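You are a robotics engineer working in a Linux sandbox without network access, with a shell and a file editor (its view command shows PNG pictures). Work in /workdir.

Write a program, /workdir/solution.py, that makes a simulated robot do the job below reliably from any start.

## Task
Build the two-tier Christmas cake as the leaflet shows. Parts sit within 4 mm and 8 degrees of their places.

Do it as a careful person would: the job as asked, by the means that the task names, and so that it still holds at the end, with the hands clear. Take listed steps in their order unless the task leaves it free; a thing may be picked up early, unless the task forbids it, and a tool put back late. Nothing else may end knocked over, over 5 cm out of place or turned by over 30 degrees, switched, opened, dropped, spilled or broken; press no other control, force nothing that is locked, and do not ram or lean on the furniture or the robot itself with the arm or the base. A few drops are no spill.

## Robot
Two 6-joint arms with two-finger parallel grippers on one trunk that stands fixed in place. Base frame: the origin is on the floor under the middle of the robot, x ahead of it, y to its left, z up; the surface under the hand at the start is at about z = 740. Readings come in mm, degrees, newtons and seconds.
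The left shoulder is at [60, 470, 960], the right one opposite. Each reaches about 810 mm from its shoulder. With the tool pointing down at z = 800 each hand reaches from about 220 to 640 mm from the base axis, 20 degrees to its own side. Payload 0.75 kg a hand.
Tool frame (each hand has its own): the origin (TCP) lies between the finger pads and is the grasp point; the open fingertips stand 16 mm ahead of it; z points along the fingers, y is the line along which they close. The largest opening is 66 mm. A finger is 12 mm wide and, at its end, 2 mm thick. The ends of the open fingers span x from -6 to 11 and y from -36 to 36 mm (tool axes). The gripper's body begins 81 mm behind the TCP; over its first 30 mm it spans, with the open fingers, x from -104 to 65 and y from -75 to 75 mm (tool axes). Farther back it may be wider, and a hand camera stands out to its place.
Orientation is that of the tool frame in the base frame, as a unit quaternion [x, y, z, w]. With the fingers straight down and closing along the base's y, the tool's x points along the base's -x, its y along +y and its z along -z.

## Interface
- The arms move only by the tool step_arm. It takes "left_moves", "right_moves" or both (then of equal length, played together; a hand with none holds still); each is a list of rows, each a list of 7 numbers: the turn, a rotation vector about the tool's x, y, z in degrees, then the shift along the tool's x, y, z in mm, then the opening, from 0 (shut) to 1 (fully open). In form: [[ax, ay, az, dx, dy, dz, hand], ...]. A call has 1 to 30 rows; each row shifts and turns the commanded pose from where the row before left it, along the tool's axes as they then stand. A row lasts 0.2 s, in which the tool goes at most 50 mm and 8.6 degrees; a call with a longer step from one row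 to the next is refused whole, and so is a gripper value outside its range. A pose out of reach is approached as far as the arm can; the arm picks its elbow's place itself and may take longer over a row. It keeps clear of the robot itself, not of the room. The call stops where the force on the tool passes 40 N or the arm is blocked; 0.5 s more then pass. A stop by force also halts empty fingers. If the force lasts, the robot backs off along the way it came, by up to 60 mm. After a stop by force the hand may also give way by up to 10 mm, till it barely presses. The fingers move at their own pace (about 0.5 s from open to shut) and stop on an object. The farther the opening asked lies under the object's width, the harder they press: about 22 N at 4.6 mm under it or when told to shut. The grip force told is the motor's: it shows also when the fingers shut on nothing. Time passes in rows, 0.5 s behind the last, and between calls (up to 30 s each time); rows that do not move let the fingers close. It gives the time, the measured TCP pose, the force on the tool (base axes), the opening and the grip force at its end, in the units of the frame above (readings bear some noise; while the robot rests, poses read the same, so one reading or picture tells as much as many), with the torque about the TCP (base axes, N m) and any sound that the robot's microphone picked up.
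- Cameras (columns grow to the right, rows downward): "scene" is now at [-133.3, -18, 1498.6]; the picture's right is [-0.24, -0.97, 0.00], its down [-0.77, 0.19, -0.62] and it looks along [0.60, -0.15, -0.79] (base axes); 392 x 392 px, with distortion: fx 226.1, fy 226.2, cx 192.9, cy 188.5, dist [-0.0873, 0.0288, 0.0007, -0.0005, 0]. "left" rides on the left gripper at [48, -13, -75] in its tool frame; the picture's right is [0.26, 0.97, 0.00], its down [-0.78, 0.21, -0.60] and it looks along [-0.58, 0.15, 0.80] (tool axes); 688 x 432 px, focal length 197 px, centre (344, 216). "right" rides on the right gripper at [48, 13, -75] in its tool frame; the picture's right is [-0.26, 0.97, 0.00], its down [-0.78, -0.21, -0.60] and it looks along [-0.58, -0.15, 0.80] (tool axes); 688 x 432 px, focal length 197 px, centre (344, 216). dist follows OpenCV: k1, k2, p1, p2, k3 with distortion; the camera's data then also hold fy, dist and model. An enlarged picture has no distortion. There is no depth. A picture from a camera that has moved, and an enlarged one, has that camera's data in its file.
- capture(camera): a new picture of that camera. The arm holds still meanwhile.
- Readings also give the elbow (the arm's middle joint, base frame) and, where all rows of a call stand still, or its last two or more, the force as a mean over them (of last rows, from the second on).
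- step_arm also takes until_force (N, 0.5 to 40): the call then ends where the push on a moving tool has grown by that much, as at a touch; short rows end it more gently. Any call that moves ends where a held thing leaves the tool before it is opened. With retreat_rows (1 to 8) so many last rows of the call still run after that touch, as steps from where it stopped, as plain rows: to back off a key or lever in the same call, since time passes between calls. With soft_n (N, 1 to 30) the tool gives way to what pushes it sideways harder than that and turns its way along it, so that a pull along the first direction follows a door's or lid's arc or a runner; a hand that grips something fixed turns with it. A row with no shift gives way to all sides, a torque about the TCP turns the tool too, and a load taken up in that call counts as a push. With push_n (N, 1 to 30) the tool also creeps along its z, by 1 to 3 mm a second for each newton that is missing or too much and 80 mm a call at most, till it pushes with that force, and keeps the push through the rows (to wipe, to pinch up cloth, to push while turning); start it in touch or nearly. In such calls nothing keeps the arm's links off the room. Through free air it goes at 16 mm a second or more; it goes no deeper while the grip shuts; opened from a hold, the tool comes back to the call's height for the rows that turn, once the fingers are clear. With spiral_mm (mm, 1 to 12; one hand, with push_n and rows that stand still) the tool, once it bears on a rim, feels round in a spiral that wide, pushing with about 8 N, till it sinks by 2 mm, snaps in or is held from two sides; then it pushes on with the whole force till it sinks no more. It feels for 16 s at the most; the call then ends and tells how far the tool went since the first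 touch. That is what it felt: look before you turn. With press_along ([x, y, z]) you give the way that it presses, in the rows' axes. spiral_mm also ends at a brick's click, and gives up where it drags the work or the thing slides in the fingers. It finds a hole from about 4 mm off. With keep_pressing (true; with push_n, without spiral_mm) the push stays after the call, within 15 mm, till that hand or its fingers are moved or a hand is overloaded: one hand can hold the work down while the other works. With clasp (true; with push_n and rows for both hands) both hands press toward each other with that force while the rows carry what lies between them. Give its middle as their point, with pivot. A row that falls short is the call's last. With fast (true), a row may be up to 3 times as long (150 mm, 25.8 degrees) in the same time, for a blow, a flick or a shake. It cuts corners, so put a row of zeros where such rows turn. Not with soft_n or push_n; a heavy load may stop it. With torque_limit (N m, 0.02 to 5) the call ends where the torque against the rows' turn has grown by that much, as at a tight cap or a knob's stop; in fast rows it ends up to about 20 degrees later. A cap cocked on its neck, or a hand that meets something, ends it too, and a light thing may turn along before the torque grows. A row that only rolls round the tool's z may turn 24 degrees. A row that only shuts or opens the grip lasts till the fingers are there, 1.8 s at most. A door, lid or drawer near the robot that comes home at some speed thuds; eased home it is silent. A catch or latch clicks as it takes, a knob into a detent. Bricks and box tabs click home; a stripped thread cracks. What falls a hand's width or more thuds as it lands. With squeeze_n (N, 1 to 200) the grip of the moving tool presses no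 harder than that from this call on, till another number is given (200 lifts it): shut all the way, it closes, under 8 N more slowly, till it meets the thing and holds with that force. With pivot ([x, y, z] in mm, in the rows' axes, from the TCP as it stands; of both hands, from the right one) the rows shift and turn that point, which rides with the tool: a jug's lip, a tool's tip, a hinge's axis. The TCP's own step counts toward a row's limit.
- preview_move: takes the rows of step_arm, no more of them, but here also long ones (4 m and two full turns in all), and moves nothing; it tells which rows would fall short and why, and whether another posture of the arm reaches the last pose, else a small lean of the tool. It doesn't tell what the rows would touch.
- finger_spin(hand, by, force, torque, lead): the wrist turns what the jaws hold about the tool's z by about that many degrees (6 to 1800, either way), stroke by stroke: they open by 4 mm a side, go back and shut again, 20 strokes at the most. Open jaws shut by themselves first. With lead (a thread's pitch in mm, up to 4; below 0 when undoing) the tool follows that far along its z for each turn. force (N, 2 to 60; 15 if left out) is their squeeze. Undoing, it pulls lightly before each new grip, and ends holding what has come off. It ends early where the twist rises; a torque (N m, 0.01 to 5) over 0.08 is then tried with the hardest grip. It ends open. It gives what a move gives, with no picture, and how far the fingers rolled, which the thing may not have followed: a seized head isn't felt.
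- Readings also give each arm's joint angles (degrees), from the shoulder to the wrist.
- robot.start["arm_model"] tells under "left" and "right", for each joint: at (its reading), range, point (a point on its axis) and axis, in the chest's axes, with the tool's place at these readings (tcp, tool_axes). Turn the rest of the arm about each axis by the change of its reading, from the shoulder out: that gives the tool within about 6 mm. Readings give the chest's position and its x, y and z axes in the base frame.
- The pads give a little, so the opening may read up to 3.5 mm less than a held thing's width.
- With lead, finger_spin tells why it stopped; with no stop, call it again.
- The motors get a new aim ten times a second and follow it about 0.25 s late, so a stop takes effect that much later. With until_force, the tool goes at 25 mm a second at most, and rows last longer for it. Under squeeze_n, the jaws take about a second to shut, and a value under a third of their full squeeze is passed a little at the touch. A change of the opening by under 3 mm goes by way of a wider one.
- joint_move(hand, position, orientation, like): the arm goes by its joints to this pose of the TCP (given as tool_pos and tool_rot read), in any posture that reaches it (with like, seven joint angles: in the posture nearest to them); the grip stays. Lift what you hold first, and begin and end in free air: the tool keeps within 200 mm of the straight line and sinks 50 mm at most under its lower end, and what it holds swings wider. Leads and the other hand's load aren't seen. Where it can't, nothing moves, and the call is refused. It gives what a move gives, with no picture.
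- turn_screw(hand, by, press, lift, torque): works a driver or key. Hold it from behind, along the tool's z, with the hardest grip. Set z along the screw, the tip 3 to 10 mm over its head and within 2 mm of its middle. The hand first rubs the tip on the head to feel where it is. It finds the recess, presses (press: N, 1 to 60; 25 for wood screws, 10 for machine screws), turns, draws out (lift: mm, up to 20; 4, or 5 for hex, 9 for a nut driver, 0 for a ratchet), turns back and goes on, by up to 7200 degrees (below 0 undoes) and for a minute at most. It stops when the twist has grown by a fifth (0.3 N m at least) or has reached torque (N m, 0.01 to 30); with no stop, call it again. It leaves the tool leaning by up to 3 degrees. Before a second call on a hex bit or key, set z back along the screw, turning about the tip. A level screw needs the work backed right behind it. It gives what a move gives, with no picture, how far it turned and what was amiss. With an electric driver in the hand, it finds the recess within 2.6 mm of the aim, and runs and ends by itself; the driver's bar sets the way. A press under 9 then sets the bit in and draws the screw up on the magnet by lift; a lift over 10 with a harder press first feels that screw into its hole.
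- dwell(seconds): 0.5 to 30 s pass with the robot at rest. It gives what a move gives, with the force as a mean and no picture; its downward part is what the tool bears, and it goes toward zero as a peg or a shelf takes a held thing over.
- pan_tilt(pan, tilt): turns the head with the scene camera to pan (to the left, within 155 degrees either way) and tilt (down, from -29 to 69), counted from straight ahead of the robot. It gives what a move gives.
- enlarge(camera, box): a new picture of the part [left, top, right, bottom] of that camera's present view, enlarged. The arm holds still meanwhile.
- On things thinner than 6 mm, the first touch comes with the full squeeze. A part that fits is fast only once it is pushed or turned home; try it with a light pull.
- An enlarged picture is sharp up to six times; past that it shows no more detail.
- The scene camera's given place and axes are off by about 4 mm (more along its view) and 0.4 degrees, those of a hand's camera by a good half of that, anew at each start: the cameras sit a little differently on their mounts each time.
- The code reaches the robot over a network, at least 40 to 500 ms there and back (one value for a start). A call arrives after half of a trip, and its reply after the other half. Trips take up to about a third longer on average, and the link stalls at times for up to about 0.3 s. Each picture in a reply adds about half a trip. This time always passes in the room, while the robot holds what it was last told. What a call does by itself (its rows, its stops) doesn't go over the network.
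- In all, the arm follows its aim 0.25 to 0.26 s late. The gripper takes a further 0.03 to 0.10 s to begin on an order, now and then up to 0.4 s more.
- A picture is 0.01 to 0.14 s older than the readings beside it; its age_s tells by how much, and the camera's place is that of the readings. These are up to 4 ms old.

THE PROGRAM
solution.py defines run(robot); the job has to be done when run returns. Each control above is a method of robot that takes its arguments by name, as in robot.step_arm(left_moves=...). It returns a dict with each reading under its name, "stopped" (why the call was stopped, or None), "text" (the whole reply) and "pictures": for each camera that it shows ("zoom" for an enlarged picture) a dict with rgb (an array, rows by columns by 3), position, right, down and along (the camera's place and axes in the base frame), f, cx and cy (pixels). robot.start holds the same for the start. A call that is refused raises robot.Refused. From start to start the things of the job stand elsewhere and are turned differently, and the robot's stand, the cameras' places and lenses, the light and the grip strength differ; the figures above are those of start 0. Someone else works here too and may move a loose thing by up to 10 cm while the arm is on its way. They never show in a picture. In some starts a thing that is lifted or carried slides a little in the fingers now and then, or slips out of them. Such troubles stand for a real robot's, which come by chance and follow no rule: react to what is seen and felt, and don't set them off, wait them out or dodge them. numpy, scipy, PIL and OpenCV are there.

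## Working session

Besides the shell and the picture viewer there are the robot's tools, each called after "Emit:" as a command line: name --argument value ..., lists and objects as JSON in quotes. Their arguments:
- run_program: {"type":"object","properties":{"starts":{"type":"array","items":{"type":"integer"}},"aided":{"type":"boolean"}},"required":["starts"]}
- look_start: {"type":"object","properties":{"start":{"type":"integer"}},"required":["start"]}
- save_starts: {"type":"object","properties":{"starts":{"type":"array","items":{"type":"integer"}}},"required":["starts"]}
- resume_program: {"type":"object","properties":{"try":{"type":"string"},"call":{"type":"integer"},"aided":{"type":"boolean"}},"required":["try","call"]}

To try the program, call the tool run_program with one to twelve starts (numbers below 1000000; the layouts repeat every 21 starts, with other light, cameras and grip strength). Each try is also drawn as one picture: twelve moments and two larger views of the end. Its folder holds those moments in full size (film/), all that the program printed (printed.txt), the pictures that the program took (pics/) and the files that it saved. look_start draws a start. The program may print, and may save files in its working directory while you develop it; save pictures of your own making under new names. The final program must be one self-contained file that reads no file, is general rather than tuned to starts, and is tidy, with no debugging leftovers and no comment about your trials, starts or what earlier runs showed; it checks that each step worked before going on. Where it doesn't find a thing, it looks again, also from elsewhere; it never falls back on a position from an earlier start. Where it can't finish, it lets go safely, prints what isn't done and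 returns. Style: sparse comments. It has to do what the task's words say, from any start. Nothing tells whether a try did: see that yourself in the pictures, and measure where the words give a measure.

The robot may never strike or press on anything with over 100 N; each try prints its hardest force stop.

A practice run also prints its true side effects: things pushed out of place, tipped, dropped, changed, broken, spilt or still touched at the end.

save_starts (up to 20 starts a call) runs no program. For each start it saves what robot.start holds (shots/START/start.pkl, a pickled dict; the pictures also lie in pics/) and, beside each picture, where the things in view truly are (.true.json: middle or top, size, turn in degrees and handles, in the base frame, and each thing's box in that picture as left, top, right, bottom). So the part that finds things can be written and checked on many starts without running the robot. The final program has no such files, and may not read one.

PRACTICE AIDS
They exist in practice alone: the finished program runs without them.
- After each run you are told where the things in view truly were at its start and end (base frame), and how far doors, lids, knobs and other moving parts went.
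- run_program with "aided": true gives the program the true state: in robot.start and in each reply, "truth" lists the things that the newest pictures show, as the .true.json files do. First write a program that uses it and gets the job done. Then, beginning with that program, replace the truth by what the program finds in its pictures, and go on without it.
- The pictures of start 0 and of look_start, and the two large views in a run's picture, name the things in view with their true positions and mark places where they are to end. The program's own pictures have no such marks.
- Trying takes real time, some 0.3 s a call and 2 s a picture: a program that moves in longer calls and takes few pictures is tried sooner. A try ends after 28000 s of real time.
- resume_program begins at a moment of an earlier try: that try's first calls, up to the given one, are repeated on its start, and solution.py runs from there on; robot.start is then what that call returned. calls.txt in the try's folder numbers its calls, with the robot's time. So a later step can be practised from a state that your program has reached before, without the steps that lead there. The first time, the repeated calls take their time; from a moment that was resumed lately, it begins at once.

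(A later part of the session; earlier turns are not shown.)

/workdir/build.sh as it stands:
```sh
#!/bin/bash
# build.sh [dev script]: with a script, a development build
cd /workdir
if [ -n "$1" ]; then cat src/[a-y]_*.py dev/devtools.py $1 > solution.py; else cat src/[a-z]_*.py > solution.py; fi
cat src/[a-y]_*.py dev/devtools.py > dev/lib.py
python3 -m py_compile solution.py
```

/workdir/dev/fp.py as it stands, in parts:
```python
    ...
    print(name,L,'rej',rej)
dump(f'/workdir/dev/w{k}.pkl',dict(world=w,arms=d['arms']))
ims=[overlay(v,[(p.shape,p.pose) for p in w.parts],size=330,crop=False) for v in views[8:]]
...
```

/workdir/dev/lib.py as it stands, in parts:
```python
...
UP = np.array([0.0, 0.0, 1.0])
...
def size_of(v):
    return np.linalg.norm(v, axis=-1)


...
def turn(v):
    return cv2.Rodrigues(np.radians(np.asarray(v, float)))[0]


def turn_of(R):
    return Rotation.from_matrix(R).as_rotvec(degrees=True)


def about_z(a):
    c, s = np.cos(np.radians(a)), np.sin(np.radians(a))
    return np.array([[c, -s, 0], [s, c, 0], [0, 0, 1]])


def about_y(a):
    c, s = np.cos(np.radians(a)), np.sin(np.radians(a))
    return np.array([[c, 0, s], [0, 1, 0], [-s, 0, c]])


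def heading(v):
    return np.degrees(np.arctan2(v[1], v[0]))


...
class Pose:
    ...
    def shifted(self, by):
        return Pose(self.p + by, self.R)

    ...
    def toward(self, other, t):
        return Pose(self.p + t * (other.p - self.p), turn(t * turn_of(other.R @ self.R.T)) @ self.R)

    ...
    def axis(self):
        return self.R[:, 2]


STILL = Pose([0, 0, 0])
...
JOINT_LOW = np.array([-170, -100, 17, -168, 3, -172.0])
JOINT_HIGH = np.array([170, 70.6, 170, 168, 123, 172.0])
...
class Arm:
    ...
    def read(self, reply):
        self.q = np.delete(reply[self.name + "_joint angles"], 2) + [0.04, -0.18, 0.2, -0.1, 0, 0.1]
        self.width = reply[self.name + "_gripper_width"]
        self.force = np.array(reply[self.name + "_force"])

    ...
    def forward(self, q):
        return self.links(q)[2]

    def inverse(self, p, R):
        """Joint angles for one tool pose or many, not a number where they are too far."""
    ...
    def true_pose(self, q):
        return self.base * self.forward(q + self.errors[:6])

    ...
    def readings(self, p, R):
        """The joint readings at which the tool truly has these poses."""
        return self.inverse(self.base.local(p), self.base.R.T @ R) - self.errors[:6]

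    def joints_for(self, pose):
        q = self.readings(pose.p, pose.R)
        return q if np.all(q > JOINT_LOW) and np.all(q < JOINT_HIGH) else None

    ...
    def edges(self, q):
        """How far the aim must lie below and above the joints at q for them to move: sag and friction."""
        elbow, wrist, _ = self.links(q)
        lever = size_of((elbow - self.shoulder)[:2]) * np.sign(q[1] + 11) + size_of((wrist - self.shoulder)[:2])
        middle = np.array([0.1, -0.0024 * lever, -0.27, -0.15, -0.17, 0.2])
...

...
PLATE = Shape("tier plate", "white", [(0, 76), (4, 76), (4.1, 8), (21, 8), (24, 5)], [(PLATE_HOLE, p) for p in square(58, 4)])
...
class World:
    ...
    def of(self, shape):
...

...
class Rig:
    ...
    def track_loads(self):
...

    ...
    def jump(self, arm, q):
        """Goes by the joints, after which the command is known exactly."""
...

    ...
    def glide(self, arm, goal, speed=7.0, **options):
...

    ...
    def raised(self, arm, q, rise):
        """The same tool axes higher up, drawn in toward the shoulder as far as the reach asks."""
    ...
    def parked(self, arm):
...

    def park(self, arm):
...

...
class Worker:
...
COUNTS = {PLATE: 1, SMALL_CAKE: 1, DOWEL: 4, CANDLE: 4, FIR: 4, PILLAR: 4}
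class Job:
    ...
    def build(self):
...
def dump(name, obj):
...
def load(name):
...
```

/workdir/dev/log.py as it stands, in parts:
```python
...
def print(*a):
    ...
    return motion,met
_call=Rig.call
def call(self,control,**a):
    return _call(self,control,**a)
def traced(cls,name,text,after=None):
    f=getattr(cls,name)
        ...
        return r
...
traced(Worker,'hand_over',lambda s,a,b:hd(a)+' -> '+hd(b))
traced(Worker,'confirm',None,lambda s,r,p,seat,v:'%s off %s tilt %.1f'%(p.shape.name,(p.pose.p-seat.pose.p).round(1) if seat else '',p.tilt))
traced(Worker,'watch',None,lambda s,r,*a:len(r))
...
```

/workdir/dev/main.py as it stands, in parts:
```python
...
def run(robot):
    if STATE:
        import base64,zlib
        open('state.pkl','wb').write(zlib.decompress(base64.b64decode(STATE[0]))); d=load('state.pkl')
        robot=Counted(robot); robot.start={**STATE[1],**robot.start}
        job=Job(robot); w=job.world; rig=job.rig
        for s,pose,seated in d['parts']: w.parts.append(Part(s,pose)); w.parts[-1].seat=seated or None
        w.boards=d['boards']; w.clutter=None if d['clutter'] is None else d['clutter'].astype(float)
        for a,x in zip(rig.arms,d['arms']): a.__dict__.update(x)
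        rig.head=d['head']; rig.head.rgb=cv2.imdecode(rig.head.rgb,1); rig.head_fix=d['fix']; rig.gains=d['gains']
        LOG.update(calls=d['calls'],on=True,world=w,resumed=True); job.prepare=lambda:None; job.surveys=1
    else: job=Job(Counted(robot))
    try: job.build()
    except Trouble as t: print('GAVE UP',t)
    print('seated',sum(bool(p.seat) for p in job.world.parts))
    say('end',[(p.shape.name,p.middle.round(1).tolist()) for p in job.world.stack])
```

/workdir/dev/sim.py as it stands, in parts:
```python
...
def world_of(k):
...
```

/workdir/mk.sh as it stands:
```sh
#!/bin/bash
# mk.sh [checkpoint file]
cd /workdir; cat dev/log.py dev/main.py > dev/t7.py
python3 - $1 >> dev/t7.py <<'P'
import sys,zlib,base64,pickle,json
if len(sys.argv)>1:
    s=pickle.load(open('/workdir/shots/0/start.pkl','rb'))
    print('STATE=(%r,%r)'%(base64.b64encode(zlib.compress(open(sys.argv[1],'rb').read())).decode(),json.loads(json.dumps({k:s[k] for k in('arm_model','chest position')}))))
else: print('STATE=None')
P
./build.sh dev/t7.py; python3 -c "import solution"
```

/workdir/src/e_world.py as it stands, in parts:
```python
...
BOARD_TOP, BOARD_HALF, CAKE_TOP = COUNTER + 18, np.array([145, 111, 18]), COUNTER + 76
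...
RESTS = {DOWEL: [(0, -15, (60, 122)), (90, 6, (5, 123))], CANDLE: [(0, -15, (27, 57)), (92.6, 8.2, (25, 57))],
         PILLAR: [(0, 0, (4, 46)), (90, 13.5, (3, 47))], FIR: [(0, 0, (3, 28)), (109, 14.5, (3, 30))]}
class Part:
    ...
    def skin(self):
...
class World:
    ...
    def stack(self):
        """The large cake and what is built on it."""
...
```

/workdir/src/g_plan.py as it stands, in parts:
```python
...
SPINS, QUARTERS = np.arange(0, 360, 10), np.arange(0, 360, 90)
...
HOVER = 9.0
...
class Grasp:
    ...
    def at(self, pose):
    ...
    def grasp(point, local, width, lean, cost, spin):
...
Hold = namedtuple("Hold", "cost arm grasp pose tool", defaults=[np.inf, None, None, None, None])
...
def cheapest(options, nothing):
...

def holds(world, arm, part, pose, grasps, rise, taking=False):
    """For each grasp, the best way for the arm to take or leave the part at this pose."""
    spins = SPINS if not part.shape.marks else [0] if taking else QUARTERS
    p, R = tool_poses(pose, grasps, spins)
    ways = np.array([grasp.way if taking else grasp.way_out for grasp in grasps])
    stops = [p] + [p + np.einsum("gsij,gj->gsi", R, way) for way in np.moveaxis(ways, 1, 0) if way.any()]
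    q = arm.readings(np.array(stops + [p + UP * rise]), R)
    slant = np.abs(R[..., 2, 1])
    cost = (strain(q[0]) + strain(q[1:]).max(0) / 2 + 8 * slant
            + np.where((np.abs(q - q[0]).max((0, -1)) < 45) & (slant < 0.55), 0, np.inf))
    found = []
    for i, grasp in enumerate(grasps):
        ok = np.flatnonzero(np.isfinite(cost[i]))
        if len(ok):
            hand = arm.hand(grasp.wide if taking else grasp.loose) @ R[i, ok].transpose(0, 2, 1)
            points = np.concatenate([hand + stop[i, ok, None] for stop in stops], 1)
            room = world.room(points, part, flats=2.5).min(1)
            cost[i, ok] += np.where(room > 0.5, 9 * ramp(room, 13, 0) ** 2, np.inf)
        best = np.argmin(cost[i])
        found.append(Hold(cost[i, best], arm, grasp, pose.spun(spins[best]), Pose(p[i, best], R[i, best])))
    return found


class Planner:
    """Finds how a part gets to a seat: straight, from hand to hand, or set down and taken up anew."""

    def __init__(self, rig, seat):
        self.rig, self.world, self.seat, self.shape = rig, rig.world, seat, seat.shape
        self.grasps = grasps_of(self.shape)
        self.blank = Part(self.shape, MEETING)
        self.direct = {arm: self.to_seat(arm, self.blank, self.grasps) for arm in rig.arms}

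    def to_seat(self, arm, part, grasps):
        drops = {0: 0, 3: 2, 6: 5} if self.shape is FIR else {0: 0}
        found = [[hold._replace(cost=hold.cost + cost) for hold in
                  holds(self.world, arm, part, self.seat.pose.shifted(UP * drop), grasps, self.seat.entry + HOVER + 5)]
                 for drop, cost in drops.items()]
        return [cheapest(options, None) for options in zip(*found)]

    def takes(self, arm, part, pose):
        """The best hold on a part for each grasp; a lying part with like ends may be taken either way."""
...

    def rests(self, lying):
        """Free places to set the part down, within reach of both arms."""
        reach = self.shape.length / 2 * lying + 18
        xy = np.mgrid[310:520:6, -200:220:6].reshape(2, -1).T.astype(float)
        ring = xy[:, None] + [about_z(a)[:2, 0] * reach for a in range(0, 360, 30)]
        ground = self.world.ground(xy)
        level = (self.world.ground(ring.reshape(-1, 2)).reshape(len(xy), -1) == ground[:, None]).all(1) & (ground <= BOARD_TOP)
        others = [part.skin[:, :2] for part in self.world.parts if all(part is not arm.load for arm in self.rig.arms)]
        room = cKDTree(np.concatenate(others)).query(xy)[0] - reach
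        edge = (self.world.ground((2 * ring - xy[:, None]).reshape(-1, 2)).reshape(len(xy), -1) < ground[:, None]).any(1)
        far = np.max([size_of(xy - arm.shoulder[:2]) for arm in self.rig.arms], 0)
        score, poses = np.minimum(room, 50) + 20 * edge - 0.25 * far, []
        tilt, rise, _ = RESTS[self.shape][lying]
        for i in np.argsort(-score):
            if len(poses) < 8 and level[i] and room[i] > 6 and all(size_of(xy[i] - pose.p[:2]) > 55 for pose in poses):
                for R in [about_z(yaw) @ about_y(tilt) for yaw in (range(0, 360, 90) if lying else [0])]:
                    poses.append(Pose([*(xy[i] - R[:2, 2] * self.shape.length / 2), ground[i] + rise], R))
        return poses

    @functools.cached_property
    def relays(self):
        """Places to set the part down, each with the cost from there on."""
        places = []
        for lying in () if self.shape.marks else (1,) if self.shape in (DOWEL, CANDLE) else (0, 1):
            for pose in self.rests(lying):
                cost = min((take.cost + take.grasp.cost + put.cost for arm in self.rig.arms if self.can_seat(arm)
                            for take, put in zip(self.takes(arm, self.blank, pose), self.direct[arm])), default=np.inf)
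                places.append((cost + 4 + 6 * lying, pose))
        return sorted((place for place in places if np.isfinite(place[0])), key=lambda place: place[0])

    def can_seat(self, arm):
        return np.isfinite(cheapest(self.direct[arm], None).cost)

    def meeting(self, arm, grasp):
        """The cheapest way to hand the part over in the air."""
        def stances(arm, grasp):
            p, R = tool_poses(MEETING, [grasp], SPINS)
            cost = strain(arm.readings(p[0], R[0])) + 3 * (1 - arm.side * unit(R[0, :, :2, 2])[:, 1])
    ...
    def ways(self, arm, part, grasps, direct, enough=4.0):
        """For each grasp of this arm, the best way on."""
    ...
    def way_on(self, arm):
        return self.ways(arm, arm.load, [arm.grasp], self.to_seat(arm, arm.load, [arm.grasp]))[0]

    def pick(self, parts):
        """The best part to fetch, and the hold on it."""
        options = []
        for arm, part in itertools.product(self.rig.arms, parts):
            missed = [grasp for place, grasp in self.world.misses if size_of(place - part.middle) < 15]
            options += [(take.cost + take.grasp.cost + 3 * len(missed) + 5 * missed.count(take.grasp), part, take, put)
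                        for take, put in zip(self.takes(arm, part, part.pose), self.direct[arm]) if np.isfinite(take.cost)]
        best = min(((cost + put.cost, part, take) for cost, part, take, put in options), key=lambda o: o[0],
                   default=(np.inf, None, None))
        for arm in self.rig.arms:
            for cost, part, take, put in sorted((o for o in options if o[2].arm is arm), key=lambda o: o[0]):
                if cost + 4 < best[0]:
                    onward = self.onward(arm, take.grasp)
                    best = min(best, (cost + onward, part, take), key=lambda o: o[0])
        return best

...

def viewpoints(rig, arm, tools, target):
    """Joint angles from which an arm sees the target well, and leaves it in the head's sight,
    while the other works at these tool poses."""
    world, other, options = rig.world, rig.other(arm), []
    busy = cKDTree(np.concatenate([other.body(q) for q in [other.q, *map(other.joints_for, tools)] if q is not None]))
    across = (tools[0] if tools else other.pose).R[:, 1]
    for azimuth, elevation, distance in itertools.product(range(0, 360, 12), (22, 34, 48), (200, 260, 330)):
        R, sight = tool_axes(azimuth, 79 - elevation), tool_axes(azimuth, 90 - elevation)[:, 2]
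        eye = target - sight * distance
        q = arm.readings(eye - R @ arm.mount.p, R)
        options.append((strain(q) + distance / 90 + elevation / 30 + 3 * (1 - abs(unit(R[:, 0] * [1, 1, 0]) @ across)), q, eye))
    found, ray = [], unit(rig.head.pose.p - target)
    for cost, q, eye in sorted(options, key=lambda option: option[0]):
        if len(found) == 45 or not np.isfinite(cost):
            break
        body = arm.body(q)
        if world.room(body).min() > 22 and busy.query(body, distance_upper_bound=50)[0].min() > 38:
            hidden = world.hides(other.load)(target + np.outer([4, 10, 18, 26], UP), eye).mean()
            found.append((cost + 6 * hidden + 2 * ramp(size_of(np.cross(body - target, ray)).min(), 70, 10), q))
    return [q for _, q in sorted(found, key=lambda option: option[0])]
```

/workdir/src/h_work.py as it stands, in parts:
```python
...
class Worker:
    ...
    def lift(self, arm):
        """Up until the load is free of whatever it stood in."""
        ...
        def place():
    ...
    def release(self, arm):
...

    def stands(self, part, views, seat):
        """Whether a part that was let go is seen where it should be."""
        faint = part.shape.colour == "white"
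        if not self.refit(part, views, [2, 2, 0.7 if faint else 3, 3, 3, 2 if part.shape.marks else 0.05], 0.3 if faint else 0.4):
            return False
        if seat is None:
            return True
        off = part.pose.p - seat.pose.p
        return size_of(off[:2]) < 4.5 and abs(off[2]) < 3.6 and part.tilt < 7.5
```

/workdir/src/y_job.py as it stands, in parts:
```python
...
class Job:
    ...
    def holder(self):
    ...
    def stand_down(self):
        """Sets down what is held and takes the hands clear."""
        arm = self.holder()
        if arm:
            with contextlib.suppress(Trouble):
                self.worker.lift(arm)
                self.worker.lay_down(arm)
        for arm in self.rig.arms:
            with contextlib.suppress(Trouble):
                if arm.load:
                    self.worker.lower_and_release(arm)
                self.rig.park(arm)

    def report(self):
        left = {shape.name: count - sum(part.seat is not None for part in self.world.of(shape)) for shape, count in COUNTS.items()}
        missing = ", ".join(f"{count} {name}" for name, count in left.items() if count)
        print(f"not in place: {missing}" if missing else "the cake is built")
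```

View /workdir/start0/pics/000_scene.png

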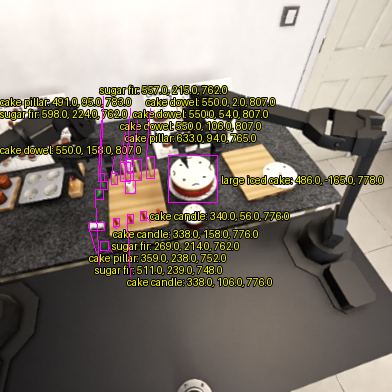

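```bash
cd /workdir && cat dev/sim.py dev/flt.py lg.sh dev/vf.py dev/v17.py dev/tr.py; ls runs | tail -30; ls runs/018_start4 | grep -v -e fit_ -e view_ | head -50; nproc; free -g
```

```text
from lib import *
from tr import truth
import pickle,sys,os,types
DEPTH=63
st=pickle.load(open('../shots/0/start.pkl','rb'))
def world_of(k):
    if os.path.exists(f'w{k}.pkl'):
        w=load(f'w{k}.pkl')['world']
        w.misses=[]
        return w
    w=World(); T=truth(k)
    for t in T:
        s={'large':LARGE_CAKE,'dowel':DOWEL,'pillar':PILLAR,'fir':FIR,'candle':CANDLE}[[n for n in ('large','dowel','pillar','fir','candle') if n in t['name']][0]]
        R=about_z(t['yaw']+(45 if s is LARGE_CAKE else -90))@about_y(t['tilt'] if t['tilt']>20 else 0)
        w.parts.append(Part(s,Pose(np.array(t['centre'])-R[:,2]*s.length/2,R)))
    c=w.of(CANDLE); w.parts.append(Part(CANDLE,c[2].pose.shifted(c[1].pose.p-c[0].pose.p)))
    d=np.mean([p.pose.p for p in w.of(DOWEL)],0); w.boards=[Pose([d[0]-105,d[1],740])]
    return w
def desc(h):
    g=h.grasp; loc=g.pose.local(g.point); ax=g.pose.axis
    return '%s h%.0f l%.0f c%.1f'%(h.arm.name[0].upper(),loc[2],np.degrees(np.arctan2(-ax[0],-ax[2]))*-1,h.cost)
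def simulate(k,only=None):
    w=world_of(k); rig=Rig(types.SimpleNamespace(start=st),w); cake=w.of(LARGE_CAKE)[0]
    def fill(seats):
        out=[]
        for seat in sorted(seats,key=lambda s:-size_of(s.pose.p[:2]-rig.right.shoulder[:2])):
            loose=[p for p in w.of(seat.shape) if p.seat is None]; t=time.time()
            if not loose or (only and seat.shape.name not in only):
                part=loose[0] if loose else Part(seat.shape,seat.pose); part.pose=seat.pose; part.seat=seat; seat.part=part
                if not loose: w.parts.append(part)
                continue
            line=''
            for leg in range(4):
                P=Planner(rig,seat); best=P.pick(loose)
                if not np.isfinite(best[0]): line+=' NONE'; part=loose[0]; break
                _,part,take=best; arm=take.arm; line+=' [%.1f] take%s %s'%(best[0],'(ly)' if part.tilt>20 else '',desc(take))
                arm.load,arm.grasp=part,take.grasp; part.pose=MEETING.shifted([0,0,200])
                way=P.way_on(arm)
                if way.kind=='hand over':
                    line+=' hand(%.1f) '%way.cost; arm.load=None; arm=way.taker.arm; arm.load,arm.grasp=part,way.taker.grasp; way=P.way_on(arm)
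                arm.load=None
                if way.kind is None: line+=' STUCK'; break
                line+=' %s %s'%(way.kind,desc(way.hold) if way.kind=='seat' else way.hold.pose.p.round()); part.pose=way.hold.pose
                if way.kind=='seat': line+=' +%.0f'%(way.hold.pose.p[2]-seat.z) if seat.shape is FIR else ''; break
            part.pose=seat.pose; part.seat=seat; seat.part=part
            print(k,seat.shape.name,line,'%.0fs'%(time.time()-t),flush=True)
        return [s.part for s in seats]
    dowels=fill([Seat(DOWEL,[cake],m.p,816-DEPTH,DEPTH) for _,m in LARGE_CAKE.marks])
    fill([Seat(PILLAR,[d],UP*128,816,128-DEPTH) for d in dowels])
    plate,=fill([Seat(PLATE,dowels,UP*128,866,15)])
    small,=fill([Seat(SMALL_CAKE,[plate],UP*24,870,20)])
    fill([Seat(FIR,[d],UP*128,870,11) for d in dowels])
    fill([Seat(CANDLE,[small],m.p,905,15) for _,m in SMALL_CAKE.marks])
if __name__=='__main__':
    for k in sys.argv[1].split(','): simulate(int(k),sys.argv[2].split(',') if len(sys.argv)>2 else None)
import sys,re
for l in sys.stdin:
    m=[float(x) for x in re.findall(r'\[([0-9.]+)\]',l)]
    if 'NONE' in l or 'STUCK' in l or 'Error' in l or (m and max(m)>float(sys.argv[1])): print(l.rstrip().replace('l-','l+'))
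#!/bin/bash
# lg.sh run start pattern before after
grep -m ${6:-1} -B $4 -A $5 -- "$3" /workdir/runs/$1_start$2/log.txt | cut -c1-165 | sed 's/  */ /g'
from lib import *
import sys,glob
def get(run,n):
    f=glob.glob(f'/workdir/runs/{run}')[0]; d=load(f'{f}/fit_{n:04d}.pkl')
    vs=d['views']; d['views']=[load(f'{f}/view_{i:04d}.pkl') for i,_ in vs]
    for v,(_,p) in zip(d['views'],vs): v.pose=p
    for v in d['views']: v.rgb=cv2.imdecode(v.rgb,1); v.open=cv2.imdecode(v.open,0)
    w=World(); w.parts=[Part(*p) for p in d['parts']]; w.boards=d['boards']; d['world']=w
    return d
def strip(d,tag,size=300,shade=True):
    ims=[]
    for v,m in zip(d['views'],d['met']):
        s=d['shape']; rgb=v.rgb
        if shade:
            v.rgb=rgb.copy(); v.rgb[(v.open==0)&(cv2.dilate(v.open,np.ones((3,3),np.uint8))>0)]=(0,128,255)
        ims.append(overlay(v,[x for s,o in d['bodies'] for x in [(s,o)]+[(p,o*q) for p,q in s.marks]],size=size,text=f'{tag} {v.camera} {m:.2f}')); v.rgb=rgb
    return ims
if __name__=='__main__':
    ims=[]
    for a in sys.argv[1:]:
        run,ns=a.split(':'); r,k=run.split('/')
        for n in ns.split(','):
            s=strip(get(f'{r}_start{k}',int(n)),f'{k}/{n}',260); ims+=s[:3]+[s[0]*0]*(3-len(s))
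    sheet(ims,6)
from vf import *
import sys
ims=[]
for a in sys.argv[1:]:
    run,ns=a.split(':'); r,k=run.split('/')
    for n in ns.split(','):
        d=get(f'{r}_start{k}',int(n))
        for v,m in zip(d['views'],d['met']):
            ims.append(overlay(v,[x for s,o in d['bodies'] for x in [(s,o)]+[(p,o*q) for p,q in s.marks]],size=430,crop=False,text=f'{k}/{n} {v.camera} {m:.2f}'))
sheet(ims,3)
import json,glob,numpy as np
def truth(k):
    out=[]
    for f in sorted(glob.glob(f'/workdir/shots/{k%21}/pics/*.true.json')):
        for t in json.load(open(f))['things']:
            if not any(t['name']==o['name'] and t['centre']==o['centre'] for o in out): out.append(t)
    return out
008_start0
009_start0
010_start0
011_start0
012_start0
014_start0
014_start10
014_start13
014_start16
014_start5
014_start7
015_start0
015_start10
015_start13
015_start14
015_start16
015_start19
016_start0
016_start13
017_start0
017_start10
017_start13
017_start7
018_start0
018_start1
018_start10
018_start13
018_start4
018_start7
019_start0
calls.txt
ck_0053.pkl
ck_0098.pkl
ck_0171.pkl
ck_0225.pkl
ck_0280.pkl
ck_0285.pkl
ck_0342.pkl
ck_0396.pkl
ck_0444.pkl
ck_0490.pkl
ck_0556.pkl
ck_0609.pkl
ck_0700.pkl
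ck_0795.pkl
ck_0846.pkl
ck_0914.pkl
ck_1035.pkl
film
film.png
log.txt
pics
printed.txt
solution.py
world_1.pkl
2
               total        used        free      shared  buff/cache   available
Mem:               3           0           3           0           0           3
Swap:              0           0           0
```

```bash
cd /workdir && python3 - <<'P'
import re
p='src/g_plan.py'; s=open(p).read()
a=s.index('    def rests(self, lying):'); b=s.index('    def can_seat(self, arm):')
s=s[:a]+'''    @functools.cached_property
    def relays(self):
        """Places to set the part down, each with the cost from there on."""
        places = []
        for pose in [] if self.shape.marks else rests(self.rig, self.shape):
            cost = min((take.cost + take.grasp.cost + put.cost for arm in self.rig.arms if self.can_seat(arm)
                        for take, put in zip(self.takes(arm, self.blank, pose), self.direct[arm])), default=np.inf)
            places.append((cost + 4 + 6 * (pose.axis[2] < 0.5), pose))
        return sorted((place for place in places if np.isfinite(place[0])), key=lambda place: place[0])

'''+s[b:]
s=s.replace('''class Planner:
''','''def rests(rig, shape):
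    """Poses in which a part can be set down on a free place, near both arms."""
    world, poses = rig.world, []
    xy = np.mgrid[310:520:6, -200:220:6].reshape(2, -1).T.astype(float)
    ground = world.ground(xy)
    others = cKDTree(np.concatenate([part.skin[:, :2] for part in world.parts if all(part is not arm.load for arm in rig.arms)]))
    far = np.max([size_of(xy - arm.shoulder[:2]) for arm in rig.arms], 0)
    for tilt, rise, _ in [rest for rest in RESTS.get(shape, [(0, 0, None)]) if rest[1] >= 0]:
        reach, chosen = max(shape.length / 2 * (tilt > 0) + 18, shape.radius + 4), []
        ring = np.array([about_z(a)[:2, 0] * reach for a in range(0, 360, 30)])
        near, wide = (world.ground((xy[:, None] + k * ring).reshape(-1, 2)).reshape(len(xy), -1) - ground[:, None] for k in (1, 2))
        room = others.query(xy)[0] - reach
        free = (near == 0).all(1) & (ground <= BOARD_TOP) & (room > 6)
        for i in np.argsort(0.25 * far - np.minimum(room, 50) - 20 * (wide < 0).any(1)):
            if len(chosen) < 8 and free[i] and all(size_of(xy[i] - pose.p[:2]) > 55 for pose in chosen):
                for R in [about_z(yaw) @ about_y(tilt) for yaw in (QUARTERS if tilt else [0])]:
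                    chosen.append(Pose([*(xy[i] - R[:2, 2] * shape.length / 2), ground[i] + rise], R))
        poses += chosen
    return poses


class Planner:
''')
open(p,'w').write(s)

p='src/h_work.py'; s=open(p).read()
s=s.replace('''    def stands(self, part, views, seat):''','''    def lay_down(self, arm):
        """Leaves the load on a free place or, failing that, on whatever lies under it."""
        rig, world, part = self.rig, self.world, arm.load
        with contextlib.suppress(Trouble):
            self.lift(arm)
            hold = cheapest((holds(world, arm, part, pose, [arm.grasp], 30)[0] for pose in rests(rig, part.shape)), Hold())
            if np.isfinite(hold.cost):
                self.put(hold)
        if arm.load:
            body = arm.body(arm.q)
            gap = next(gap for gap in itertools.count(0, 2) if world.room(body - UP * gap, part).min() < 2)
            with contextlib.suppress(Trouble):
                rig.glide(arm, arm.pose.shifted(-UP * gap), 4)
            self.release(arm)

    def stands(self, part, views, seat):''')
open(p,'w').write(s)

p='src/y_job.py'; s=open(p).read()
a=s.index('        arm = self.holder()\n        if arm:\n            with contextlib'); b=s.index('    def report(self):')
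s=s[:a]+'''        for arm in sorted(self.rig.arms, key=lambda arm: arm.load is None):
            with contextlib.suppress(Trouble):
                if arm.load:
                    self.worker.lay_down(arm)
                self.rig.park(arm)

'''+s[b:]
open(p,'w').write(s)

p='dev/log.py'; s=open(p).read()
s=s.replace('''_call=Rig.call
def call(self,control,**a):
    return _call(self,control,**a)
''','')
s=s.replace('''traced(Worker,'confirm',None,lambda s,r,p,seat,v:'%s off %s tilt %.1f'%(p.shape.name,(p.pose.p-seat.pose.p).round(1) if seat else '',p.tilt))''',
'''traced(Worker,'stands',None,lambda s,r,p,v,seat:'%s %s off %s tilt %.1f'%(r,p.shape.name,(p.pose.p-seat.pose.p).round(1) if seat else '',p.tilt))
traced(Worker,'move_stack',None,lambda s,r,m:'%s yaw %.1f'%((m.at(s.world.stack[0].middle)-s.world.stack[0].middle).round(1),turn_of(m.R)[2])) if 0 else None
traced(Worker,'release',lambda s,a:a.name)
traced(Worker,'lay_down',lambda s,a:a.name)
traced(Job,'upset',lambda s,a:'',lambda s,r,a:len(r))''')
open(p,'w').write(s)
p='dev/main.py'; s=open(p).read()
s=s.replace('''    except Trouble as t: print('GAVE UP',t)
''','''    except Trouble as t: print('GAVE UP',t)
    job.stand_down(); job.report()
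''')
open(p,'w').write(s)
P
./mk.sh && cd dev && ls w*.pkl; sed -i 's/DEPTH=63/DEPTH=60/; s/905,15/903.5,16.5/' sim.py; (timeout 550 python3 sim.py 7,4 > /tmp/s1.txt 2>&1 & timeout 550 python3 sim.py 13,0 > /tmp/s2.txt 2>&1; wait); cat /tmp/s1.txt /tmp/s2.txt | python3 flt.py 8; wc -l /tmp/s1.txt /tmp/s2.txt
```

```text
w0.pkl
w10.pkl
w13.pkl
w14.pkl
w16.pkl
w19.pkl
w5.pkl
w7.pkl
4 fir  [10.4] take R h28 l+10 c0.0 seat R h28 l+10 c6.4 +0 4s
4 fir  [10.1] take L h13 l+55 c1.1 set down [466.  58. 758.] [4.0] take R h21 l+30 c0.0 seat R h21 l+30 c1.5 +0 4s
13 pillar  [14.0] take(ly) L h22 l+60 c7.9 set down [478.  52. 758.] [0.3] take R h20 l+45 c0.0 seat R h20 l+45 c0.3 3s
13 fir  [20.3] take L h13 l+0 c0.1 set down [310.  -2. 740.] [16.0] take R h28 l+20 c0.0 seat R h28 l+20 c12.0 +6 15s
13 fir  [8.5] take R h28 l+60 c1.5 seat R h28 l+60 c3.0 +0 6s
13 fir  [15.4] take L h28 l+60 c3.0 set down [466.  -2. 758.] [3.9] take R h21 l+20 c0.0 seat R h21 l+20 c1.4 +0 5s
0 fir  [12.1] take L h28 l+70 c1.0 seat L h28 l+70 c7.0 +0 6s
0 fir  [8.6] take L h13 l+0 c0.5 set down [412.  58. 758.] [3.9] take R h21 l+20 c0.0 seat R h21 l+20 c1.4 +0 5s
0 fir  [17.4] take(ly) L h13 l+62 c7.4 set down [412. 160. 758.] [5.4] take R h21 l+40 c1.0 seat R h21 l+40 c1.9 +0 6s
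  34 /tmp/s1.txt
  36 /tmp/s2.txt
  70 total
```

```bash
cd /workdir && ./mk.sh && (python3 -m pyflakes solution.py 2>&1 | head); grep -n "def lay_down\|^def rests" src/*.py; tail -5 runs/018_start4/log.txt | cut -c1-200; cat runs/019_start0/printed.txt | tail; grep -c . runs/018_start4/calls.txt; awk '{print $3}' runs/018_start4/calls.txt | sort | uniq -c | sort -rn | head; head -3 runs/018_start4/calls.txt | cut -c1-200
```

```text
python3.13: No module named pyflakes
src/g_plan.py:123:def rests(rig, shape):
src/h_work.py:259:    def lay_down(self, arm):
[1390]    fit 811 candle (held) [ 580.8 -266.9  927.7] d [-2.6 -5.3 10.3] rot [-3.6  1.8  0.6] tilt 5.7 met [0.31 0.36 0.33]
[1390] trying again: the candle cannot be made out in the fingers
[1390] GAVE UP the candle cannot be made out in the fingers
[1390] seated 14
[1390] end [('large cake', [568.0, -276.5, 777.2]), ('tier plate', [569.6, -276.4, 878.7]), ('small cake', [568.9, -276.7, 895.8]), ('dowel', [528.4, -233.0, 820.2]), ('dowel', [611.9, -238.2, 819.0])
left 99.68026888488447 1035.1391088977807 41.259250346447615 85.37845024235195 left hand would fall short: row 21, 22, 23, 24, 25, 26, 27, 28 (row 21: joint 5 at its end (1 is at the shoulder); short by 12.0 mm and 0.0 degrees; no clear posture reaches the last pose from here; it does with the tool turned by [-1.0, -1.0, -15.0] degrees about the base axes)
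right -139.50309796234095 998.3107781461325 -6.804112272009036 49.46343189057536 every row is in reach
right -317.59839904061926 976.053932602442 9.958630718506171 29.675854484918293 every row is in reach
1250
   1250 s
1 2.4 s joint_move
2 4.3 s joint_move
3 5.5 s pan_tilt
```

```bash
cd /workdir/dev && cat > fake.py <<'P'
"""Control-flow test: kinematic robot, perfect vision."""
import sys,types,os,pickle,traceback
sys.path.insert(0,'/workdir/dev')
import lib
from lib import *
from sim import world_of,st,desc
class Ref(Exception): pass
class Fake:
    Refused=Ref
    def __init__(s): s.start=st; s.calls=0; s.pics=0; s.t=0
    def bind(s,rig):
        s.rig=rig; s.q={a.name:a.q.copy() for a in rig.arms}; s.cmd={a.name:a.forward(a.q) for a in rig.arms}; s.w={a.name:66 for a in rig.arms}; s.want={}
    def reply(s):
        r=dict(stopped=None,clock=s.t)
        for n in s.q:
            r[n+'_joint angles']=np.insert(s.q[n]-[0.04,-0.18,0.2,-0.1,0,0.1],2,0); r[n+'_gripper_width']=s.w[n]; r[n+'_force']=[0,0,0]
        s.calls+=1; return r
    def drive(s,a,aim):
        l=a.learnt; a.learnt=l*0; lo,hi=a.edges(s.q[a.name]); a.learnt=l
        s.q[a.name]=np.clip(s.q[a.name],aim-hi,aim-lo)
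    def step_arm(s,left_moves=None,right_moves=None,**k):
        for a,rows in zip(s.rig.arms,(left_moves,right_moves)):
            for r in rows or []:
                if size_of(r[:3])>8.6 or size_of(r[3:6])>50: raise Ref('row steps farther')
                s.cmd[a.name]=s.cmd[a.name]*Pose(r[3:6],turn(r[:3])); c=s.cmd[a.name]; aim=a.inverse(c.p,c.R)
                if not np.isfinite(aim).all(): print('  !! out of reach'); continue
                s.drive(a,aim); s.w[a.name]=r[6]*66 if r[6]>0 else s.want.get(a.name,0)
        s.t+=0.2*len(left_moves or right_moves)+0.7
        return s.reply()
    def joint_move(s,hand,position,like,orientation):
        a=getattr(s.rig,hand); q=np.delete(like,2); s.cmd[hand]=a.forward(q); s.drive(a,q); s.t+=1.5; return s.reply()
def main(k):
    f=Fake(); job=Job(f); w=world_of(k); job.world.__dict__.update(w.__dict__); w=job.world; rig=job.rig; f.bind(rig)
    for p in w.parts: p.seat=None
    if not w.of(PLATE):
        COUNTS[PLATE]=1
        print('no plate in the truth'); return
    def view(cam,pose): return types.SimpleNamespace(camera=cam,pose=pose,f=500,shows=lambda p:np.ones(np.shape(p)[:-1],bool))
    rig.head=view('scene',Pose([-133,-18,1498]))
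    def hv(arm,points=None): f.pics+=1; f.t+=.5; rig.track_loads(); return view(arm.name,arm.pose*arm.eye)
    def sv(c,s): f.pics+=1; f.t+=.5; return view('scene',rig.head.pose)
    rig.hand_view=hv; rig.head_view=sv
    lib.fit_motion=lambda b,v,d,p,a=None:(STILL,np.full(len(v),.8))
    job.prepare=lambda:[rig.jump(a,rig.parked(a)) for a in rig.arms]
    job.survey=lambda *a:[rig.park(a) for a in rig.arms]
    g=Worker.grip
    def grip(s,part,hold,look): f.want[hold.arm.name]=hold.grasp.width; return g(s,part,hold,look)
    job.worker.grip=types.MethodType(grip,job.worker)
    wt=Worker.watch
    def watch(s,*a):
        r=wt(s,*a)
        if not r: print('  no watcher',[p.shape.name for p in w.stack][-1:],len(w.stack))
        return r
    job.worker.watch=types.MethodType(watch,job.worker)
    t=time.time()
    try: job.build()
    except Trouble as e: print('GAVE UP',e)
    job.stand_down(); job.report(); print(k,'calls',f.calls,'pics',f.pics,'t %.0f'%f.t,'cpu %.0f'%(time.time()-t),flush=True)
    return job
if __name__=='__main__':
    for k in sys.argv[1].split(','):
        try: main(int(k))
        except Exception: traceback.print_exc()
P
(timeout 560 python3 fake.py 0,7 > /tmp/f1.txt 2>&1 & timeout 560 python3 fake.py 13,10 > /tmp/f2.txt 2>&1; wait); cat /tmp/f1.txt /tmp/f2.txt | cut -c1-200
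```

```text
the cake is built
0 calls 352 pics 484 t 1289 cpu 76
  no watcher ['dowel'] 5
the cake is built
7 calls 329 pics 431 t 1237 cpu 50
trying again: no free way for the right arm
trying again: no free way for the right arm
trying again: no free way for the right arm
trying again: no free way for the right arm
trying again: no free way for the right arm
trying again: no free way for the right arm
GAVE UP a small cake could not be put in its place
not in place: 1 small cake, 4 candle, 4 fir
13 calls 191 pics 254 t 683 cpu 21
trying again: no free way for the right arm
trying again: no free way for the right arm
trying again: no free way for the right arm
trying again: no free way for the right arm
trying again: no free way for the right arm
trying again: no free way for the right arm
GAVE UP a small cake could not be put in its place
not in place: 1 small cake, 4 candle, 4 fir
10 calls 180 pics 238 t 629 cpu 12
```

```bash
cd /workdir/dev && cat > fk2.py <<'P'
from fake import *
_go=Rig.go
def go(s,arm,goal):
    try: _go(s,arm,goal)
    except Trouble:
        q=arm.joints_for(goal) if isinstance(goal,Pose) else goal
        print('FAIL',arm.name,'load',arm.load and arm.load.shape.name,'from',arm.pose.p.round(),arm.q.round(),'to',None if q is None else (arm.true_pose(q).p.round(),q.round()))
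        if q is not None:
            for r in (0,40,80,130,200): print('  ',r,[None if x is None else (x.round(),round(s.world.room(arm.body(x),arm.load).min(),1)) for x in (s.raised(arm,arm.q,r),s.raised(arm,q,r))])
        dump('/tmp/fail.pkl',dict(world=s.world,arms=s.arms,q=q))
        raise SystemExit
Rig.go=go
main(int(sys.argv[1]))
P
python3 fk2.py 13 & python3 fk2.py 10; wait
```

```text
FAIL right load small cake from [371. -13. 791.] [43. 42. 94. 76. 39. 64.] to (array([630., -64., 927.]), array([  43.,   53.,   43.,  -36.,   48., -128.]))
   0 [(array([43., 42., 94., 76., 39., 64.]), np.float64(24.4)), (array([  43.,   53.,   43.,  -36.,   48., -128.]), np.float64(17.7))]
   40 [(array([43., 37., 94., 70., 40., 72.]), np.float64(30.0)), (array([  43.,   53.,   36.,  -33.,   54., -133.]), np.float64(30.0))]
   80 [(array([43., 32., 94., 64., 43., 79.]), np.float64(30.0)), (array([  43.,   55.,   24.,  -30.,   63., -139.]), np.float64(30.0))]
   130 [(array([43., 27., 91., 58., 46., 88.]), np.float64(30.0)), (array([  43.,   43.,   36.,  -30.,   62., -138.]), np.float64(30.0))]
   200 [(array([ 43.,  22.,  86.,  50.,  53., 100.]), np.float64(30.0)), (array([  43.,   38.,   32.,  -28.,   71., -143.]), np.float64(30.0))]
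FAIL right load small cake from [ 390. -221.  791.] [ 54.  47.  85. -37.  84. -37.] to (array([ 536., -115.,  927.]), array([23., 42., 64., 51., 67., 89.]))
   0 [(array([ 54.,  47.,  85., -37.,  84., -37.]), np.float64(16.2)), (array([23., 42., 64., 51., 67., 89.]), np.float64(17.7))]
   40 [(array([ 54.,  42.,  85., -37.,  87., -40.]), np.float64(26.3)), (array([23., 40., 60., 49., 71., 94.]), np.float64(30.0))]
   80 [(array([ 54.,  37.,  85., -37.,  91., -43.]), np.float64(30.0)), (array([23., 39., 55., 47., 75., 99.]), np.float64(30.0))]
   130 [(array([ 54.,  33.,  82., -37.,  97., -47.]), np.float64(30.0)), (array([ 23.,  39.,  44.,  46.,  82., 106.]), np.float64(30.0))]
   200 [(array([ 54.,  28.,  76., -38., 105., -54.]), np.float64(30.0)), (array([ 22.,  40.,  28.,  46.,  93., 117.]), np.float64(30.0))]
```

```bash
cd /workdir/dev && cat > fk3.py <<'P'
from fake import *
_go=Rig.go
def go(s,arm,goal):
    try: _go(s,arm,goal)
    except Trouble:
        q=arm.joints_for(goal) if isinstance(goal,Pose) else goal
        a,b=arm.true_pose(s.raised(arm,arm.q,130)),arm.true_pose(s.raised(arm,q,40))
        print('az',heading(a.axis),heading(b.axis),'turn',turn_of(b.R@a.R.T))
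        for t in np.linspace(0,1,11):
            p=a.toward(b,t); qq=arm.readings(p.p,p.R); print(p.p.round(),qq.round(),s.world.room(arm.body(qq),arm.load).min().round(1) if np.isfinite(qq).all() else '')
        raise SystemExit
Rig.go=go
main(int(sys.argv[1]))
P
python3 fk3.py 13 > /tmp/a & python3 fk3.py 10; wait; cat /tmp/a
```

```text
az 98.24975011533677 6.35472442886578 turn [  0.   -0.  -91.9]
[371. -13. 921.] [43. 27. 91. 58. 46. 88.] 30.0
[397. -18. 925.] [42. 27. 92. 57. 40. 94.] 30.0
[423. -23. 930.] [ 42.  26.  92.  55.  34. 102.] 30.0
[448. -28. 935.] [ 42.  26.  91.  50.  28. 114.] 30.0
[474. -34. 939.] [ 42.  27.  88.  39.  23. 129.] 30.0
[500. -39. 944.] [ 42.  28.  85.  22.  21. 152.] 30.0
[526. -44. 948.] [ 42.  30.  81.   2.  21. 178.] 30.0
[552. -49. 953.] [  42.   33.   74.  -15.   25. -161.] 30.0
[578. -54. 958.] [  43.   37.   66.  -25.   32. -146.] 30.0
[604. -59. 962.] [  43.   43.   55.  -31.   42. -137.] 30.0
[630. -64. 967.] [  43.   53.   36.  -33.   54. -133.] 30.0
az -72.49165691880171 96.09032345433472 turn [  0.     0.01 168.58]
[ 390. -221.  921.] [ 54.  33.  82. -37.  97. -47.] 30.0
[ 405. -210.  925.] [ 56.  28.  89. -44.  86. -56.] 30.0
[ 419. -200.  930.] [ 56.  24.  96. -50.  74. -65.] 30.0
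[ 434. -189.  934.] [ 55.  19. 102. -56.  60. -73.] 30.0
[ 449. -179.  939.] [ 52.  15. 108. -61.  45. -83.] 30.0
[ 463. -168.  944.] [ 46.  12. 111. -61.  29. -97.] 30.0
[ 478. -158.  948.] [  40.   12.  110.  -39.   13. -134.] 30.0
[ 492. -147.  953.] [ 33.  15. 105.  35.  16. 138.] 30.0
[ 507. -137.  958.] [ 28.  20.  96.  51.  32. 109.] 30.0
[ 521. -126.  962.] [25. 28. 81. 51. 51. 99.] 30.0
[ 536. -115.  967.] [23. 40. 60. 49. 71. 94.] 30.0
```

```bash
cd /workdir && python3 - <<'P'
p='src/g_plan.py'; s=open(p).read()
s=s.replace('''def holds(world, arm, part, pose, grasps, rise, taking=False):
    """For each grasp, the best way for the arm to take or leave the part at this pose."""
''','''def carries(arm, a, b):
    """Whether the wrist lets the tool go from one pose to the other with its load kept level."""
    a, b = (pose.shifted(UP * (max(a.p[2], b.p[2]) + 40 - pose.p[2])) for pose in (a, b))
    poses = [a.toward(b, t) for t in np.linspace(0, 1, 25)]
    q = arm.readings(np.array([pose.p for pose in poses]), np.array([pose.R for pose in poses]))[:, 3:]
    return not (np.any((q < JOINT_LOW[3:] + 5) | (q > JOINT_HIGH[3:] - 5)) or np.any(np.abs(np.diff(q, axis=0)) > 30))


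def holds(world, arm, part, pose, grasps, rise, taking=False, source=None):
    """For each grasp, the best way for the arm to take the part at this pose, or to leave it there coming from `source`."""
''')
s=s.replace('''        best = np.argmin(cost[i])
''','''        if source is not None and part.shape.marks:
            cost[i, [k for k in ok if not carries(arm, source, Pose(p[i, k], R[i, k]))]] = np.inf
        best = np.argmin(cost[i])
''')
s=s.replace('''    def to_seat(self, arm, part, grasps):''','''    def to_seat(self, arm, part, grasps, source=None):''')
s=s.replace('''                  holds(self.world, arm, part, self.seat.pose.shifted(UP * drop), grasps, self.seat.entry + HOVER + 5)]''',
'''                  holds(self.world, arm, part, self.seat.pose.shifted(UP * drop), grasps, self.seat.entry + HOVER + 5, source=source)]''')
s=s.replace('''self.to_seat(arm, arm.load, [arm.grasp]))[0]''','''self.to_seat(arm, arm.load, [arm.grasp], arm.pose))[0]''')
a=s.index('        best = min(((cost + put.cost, part, take) for'); b=s.index('def viewpoints(')
s=s[:a]+'''        best = np.inf, None, None
        for cost, part, take, put in sorted(options, key=lambda option: option[0] + option[3].cost):
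            if cost + put.cost < best[0]:
                put, = self.to_seat(take.arm, part, [take.grasp], take.tool)
                best = min(best, (cost + put.cost, part, take), key=lambda option: option[0])
        for cost, part, take, _ in sorted(options, key=lambda option: option[0]):
            if cost + 4 < best[0]:
                best = min(best, (cost + self.detour(take.arm, take.grasp), part, take), key=lambda option: option[0])
        return best

    @functools.cache
    def detour(self, arm, grasp):
        return self.ways(arm, self.blank, [grasp], [Hold()])[0].cost


'''+s[b:]
open(p,'w').write(s)
p='src/h_work.py'; s=open(p).read()
s=s.replace('''holds(world, arm, part, pose, [arm.grasp], 30)[0] for pose in rests(rig, part.shape)), Hold())''','''holds(world, arm, part, pose, [arm.grasp], 30, source=arm.pose)[0]
                             for pose in rests(rig, part.shape)), Hold())''')
open(p,'w').write(s)
P
./mk.sh; cd dev; (timeout 570 python3 fake.py 13,5,14,7 > /tmp/f1.txt 2>&1 & timeout 570 python3 fake.py 10,16,19,0 > /tmp/f2.txt 2>&1; wait); cat /tmp/f1.txt /tmp/f2.txt | cut -c1-200 | uniq -c
```

```text
      1 the cake is built
      1 13 calls 338 pics 480 t 1250 cpu 76
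      6 trying again: the fir did not stay where it was put
      1 GAVE UP a fir could not be put in its place
      1 not in place: 4 candle, 4 fir
      1 5 calls 301 pics 401 t 1146 cpu 56
      1   no watcher ['dowel'] 5
      1   no watcher ['pillar'] 13
      1 the cake is built
      1 14 calls 337 pics 442 t 1214 cpu 64
      1   no watcher ['dowel'] 5
      1 the cake is built
      1 7 calls 329 pics 431 t 1237 cpu 53
      1 the cake is built
      1 10 calls 315 pics 448 t 1159 cpu 76
      6 trying again: the fir did not stay where it was put
      1 GAVE UP a fir could not be put in its place
      1 not in place: 4 candle, 4 fir
      1 16 calls 303 pics 405 t 1153 cpu 100
      1 the cake is built
      1 19 calls 307 pics 436 t 1141 cpu 82
      1 the cake is built
      1 0 calls 352 pics 484 t 1290 cpu 96
```

```bash
cd /workdir && df -h . | tail -1; du -sh runs/018_start4 runs/018_start4/pics runs; sed -i 's/^    t=time.time()$/    sd=Worker.stands\n    def stands(s,part,v,seat):\n        if seat and part.shape is FIR: part.pose.p[2]=seat.z\n        return sd(s,part,v,seat)\n    job.worker.stands=types.MethodType(stands,job.worker)\n    t=time.time()/' dev/fake.py
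```

```text
/dev/vda        252G  4.0G   78G   5% /
331M	runs/018_start4
2.1G	runs
```

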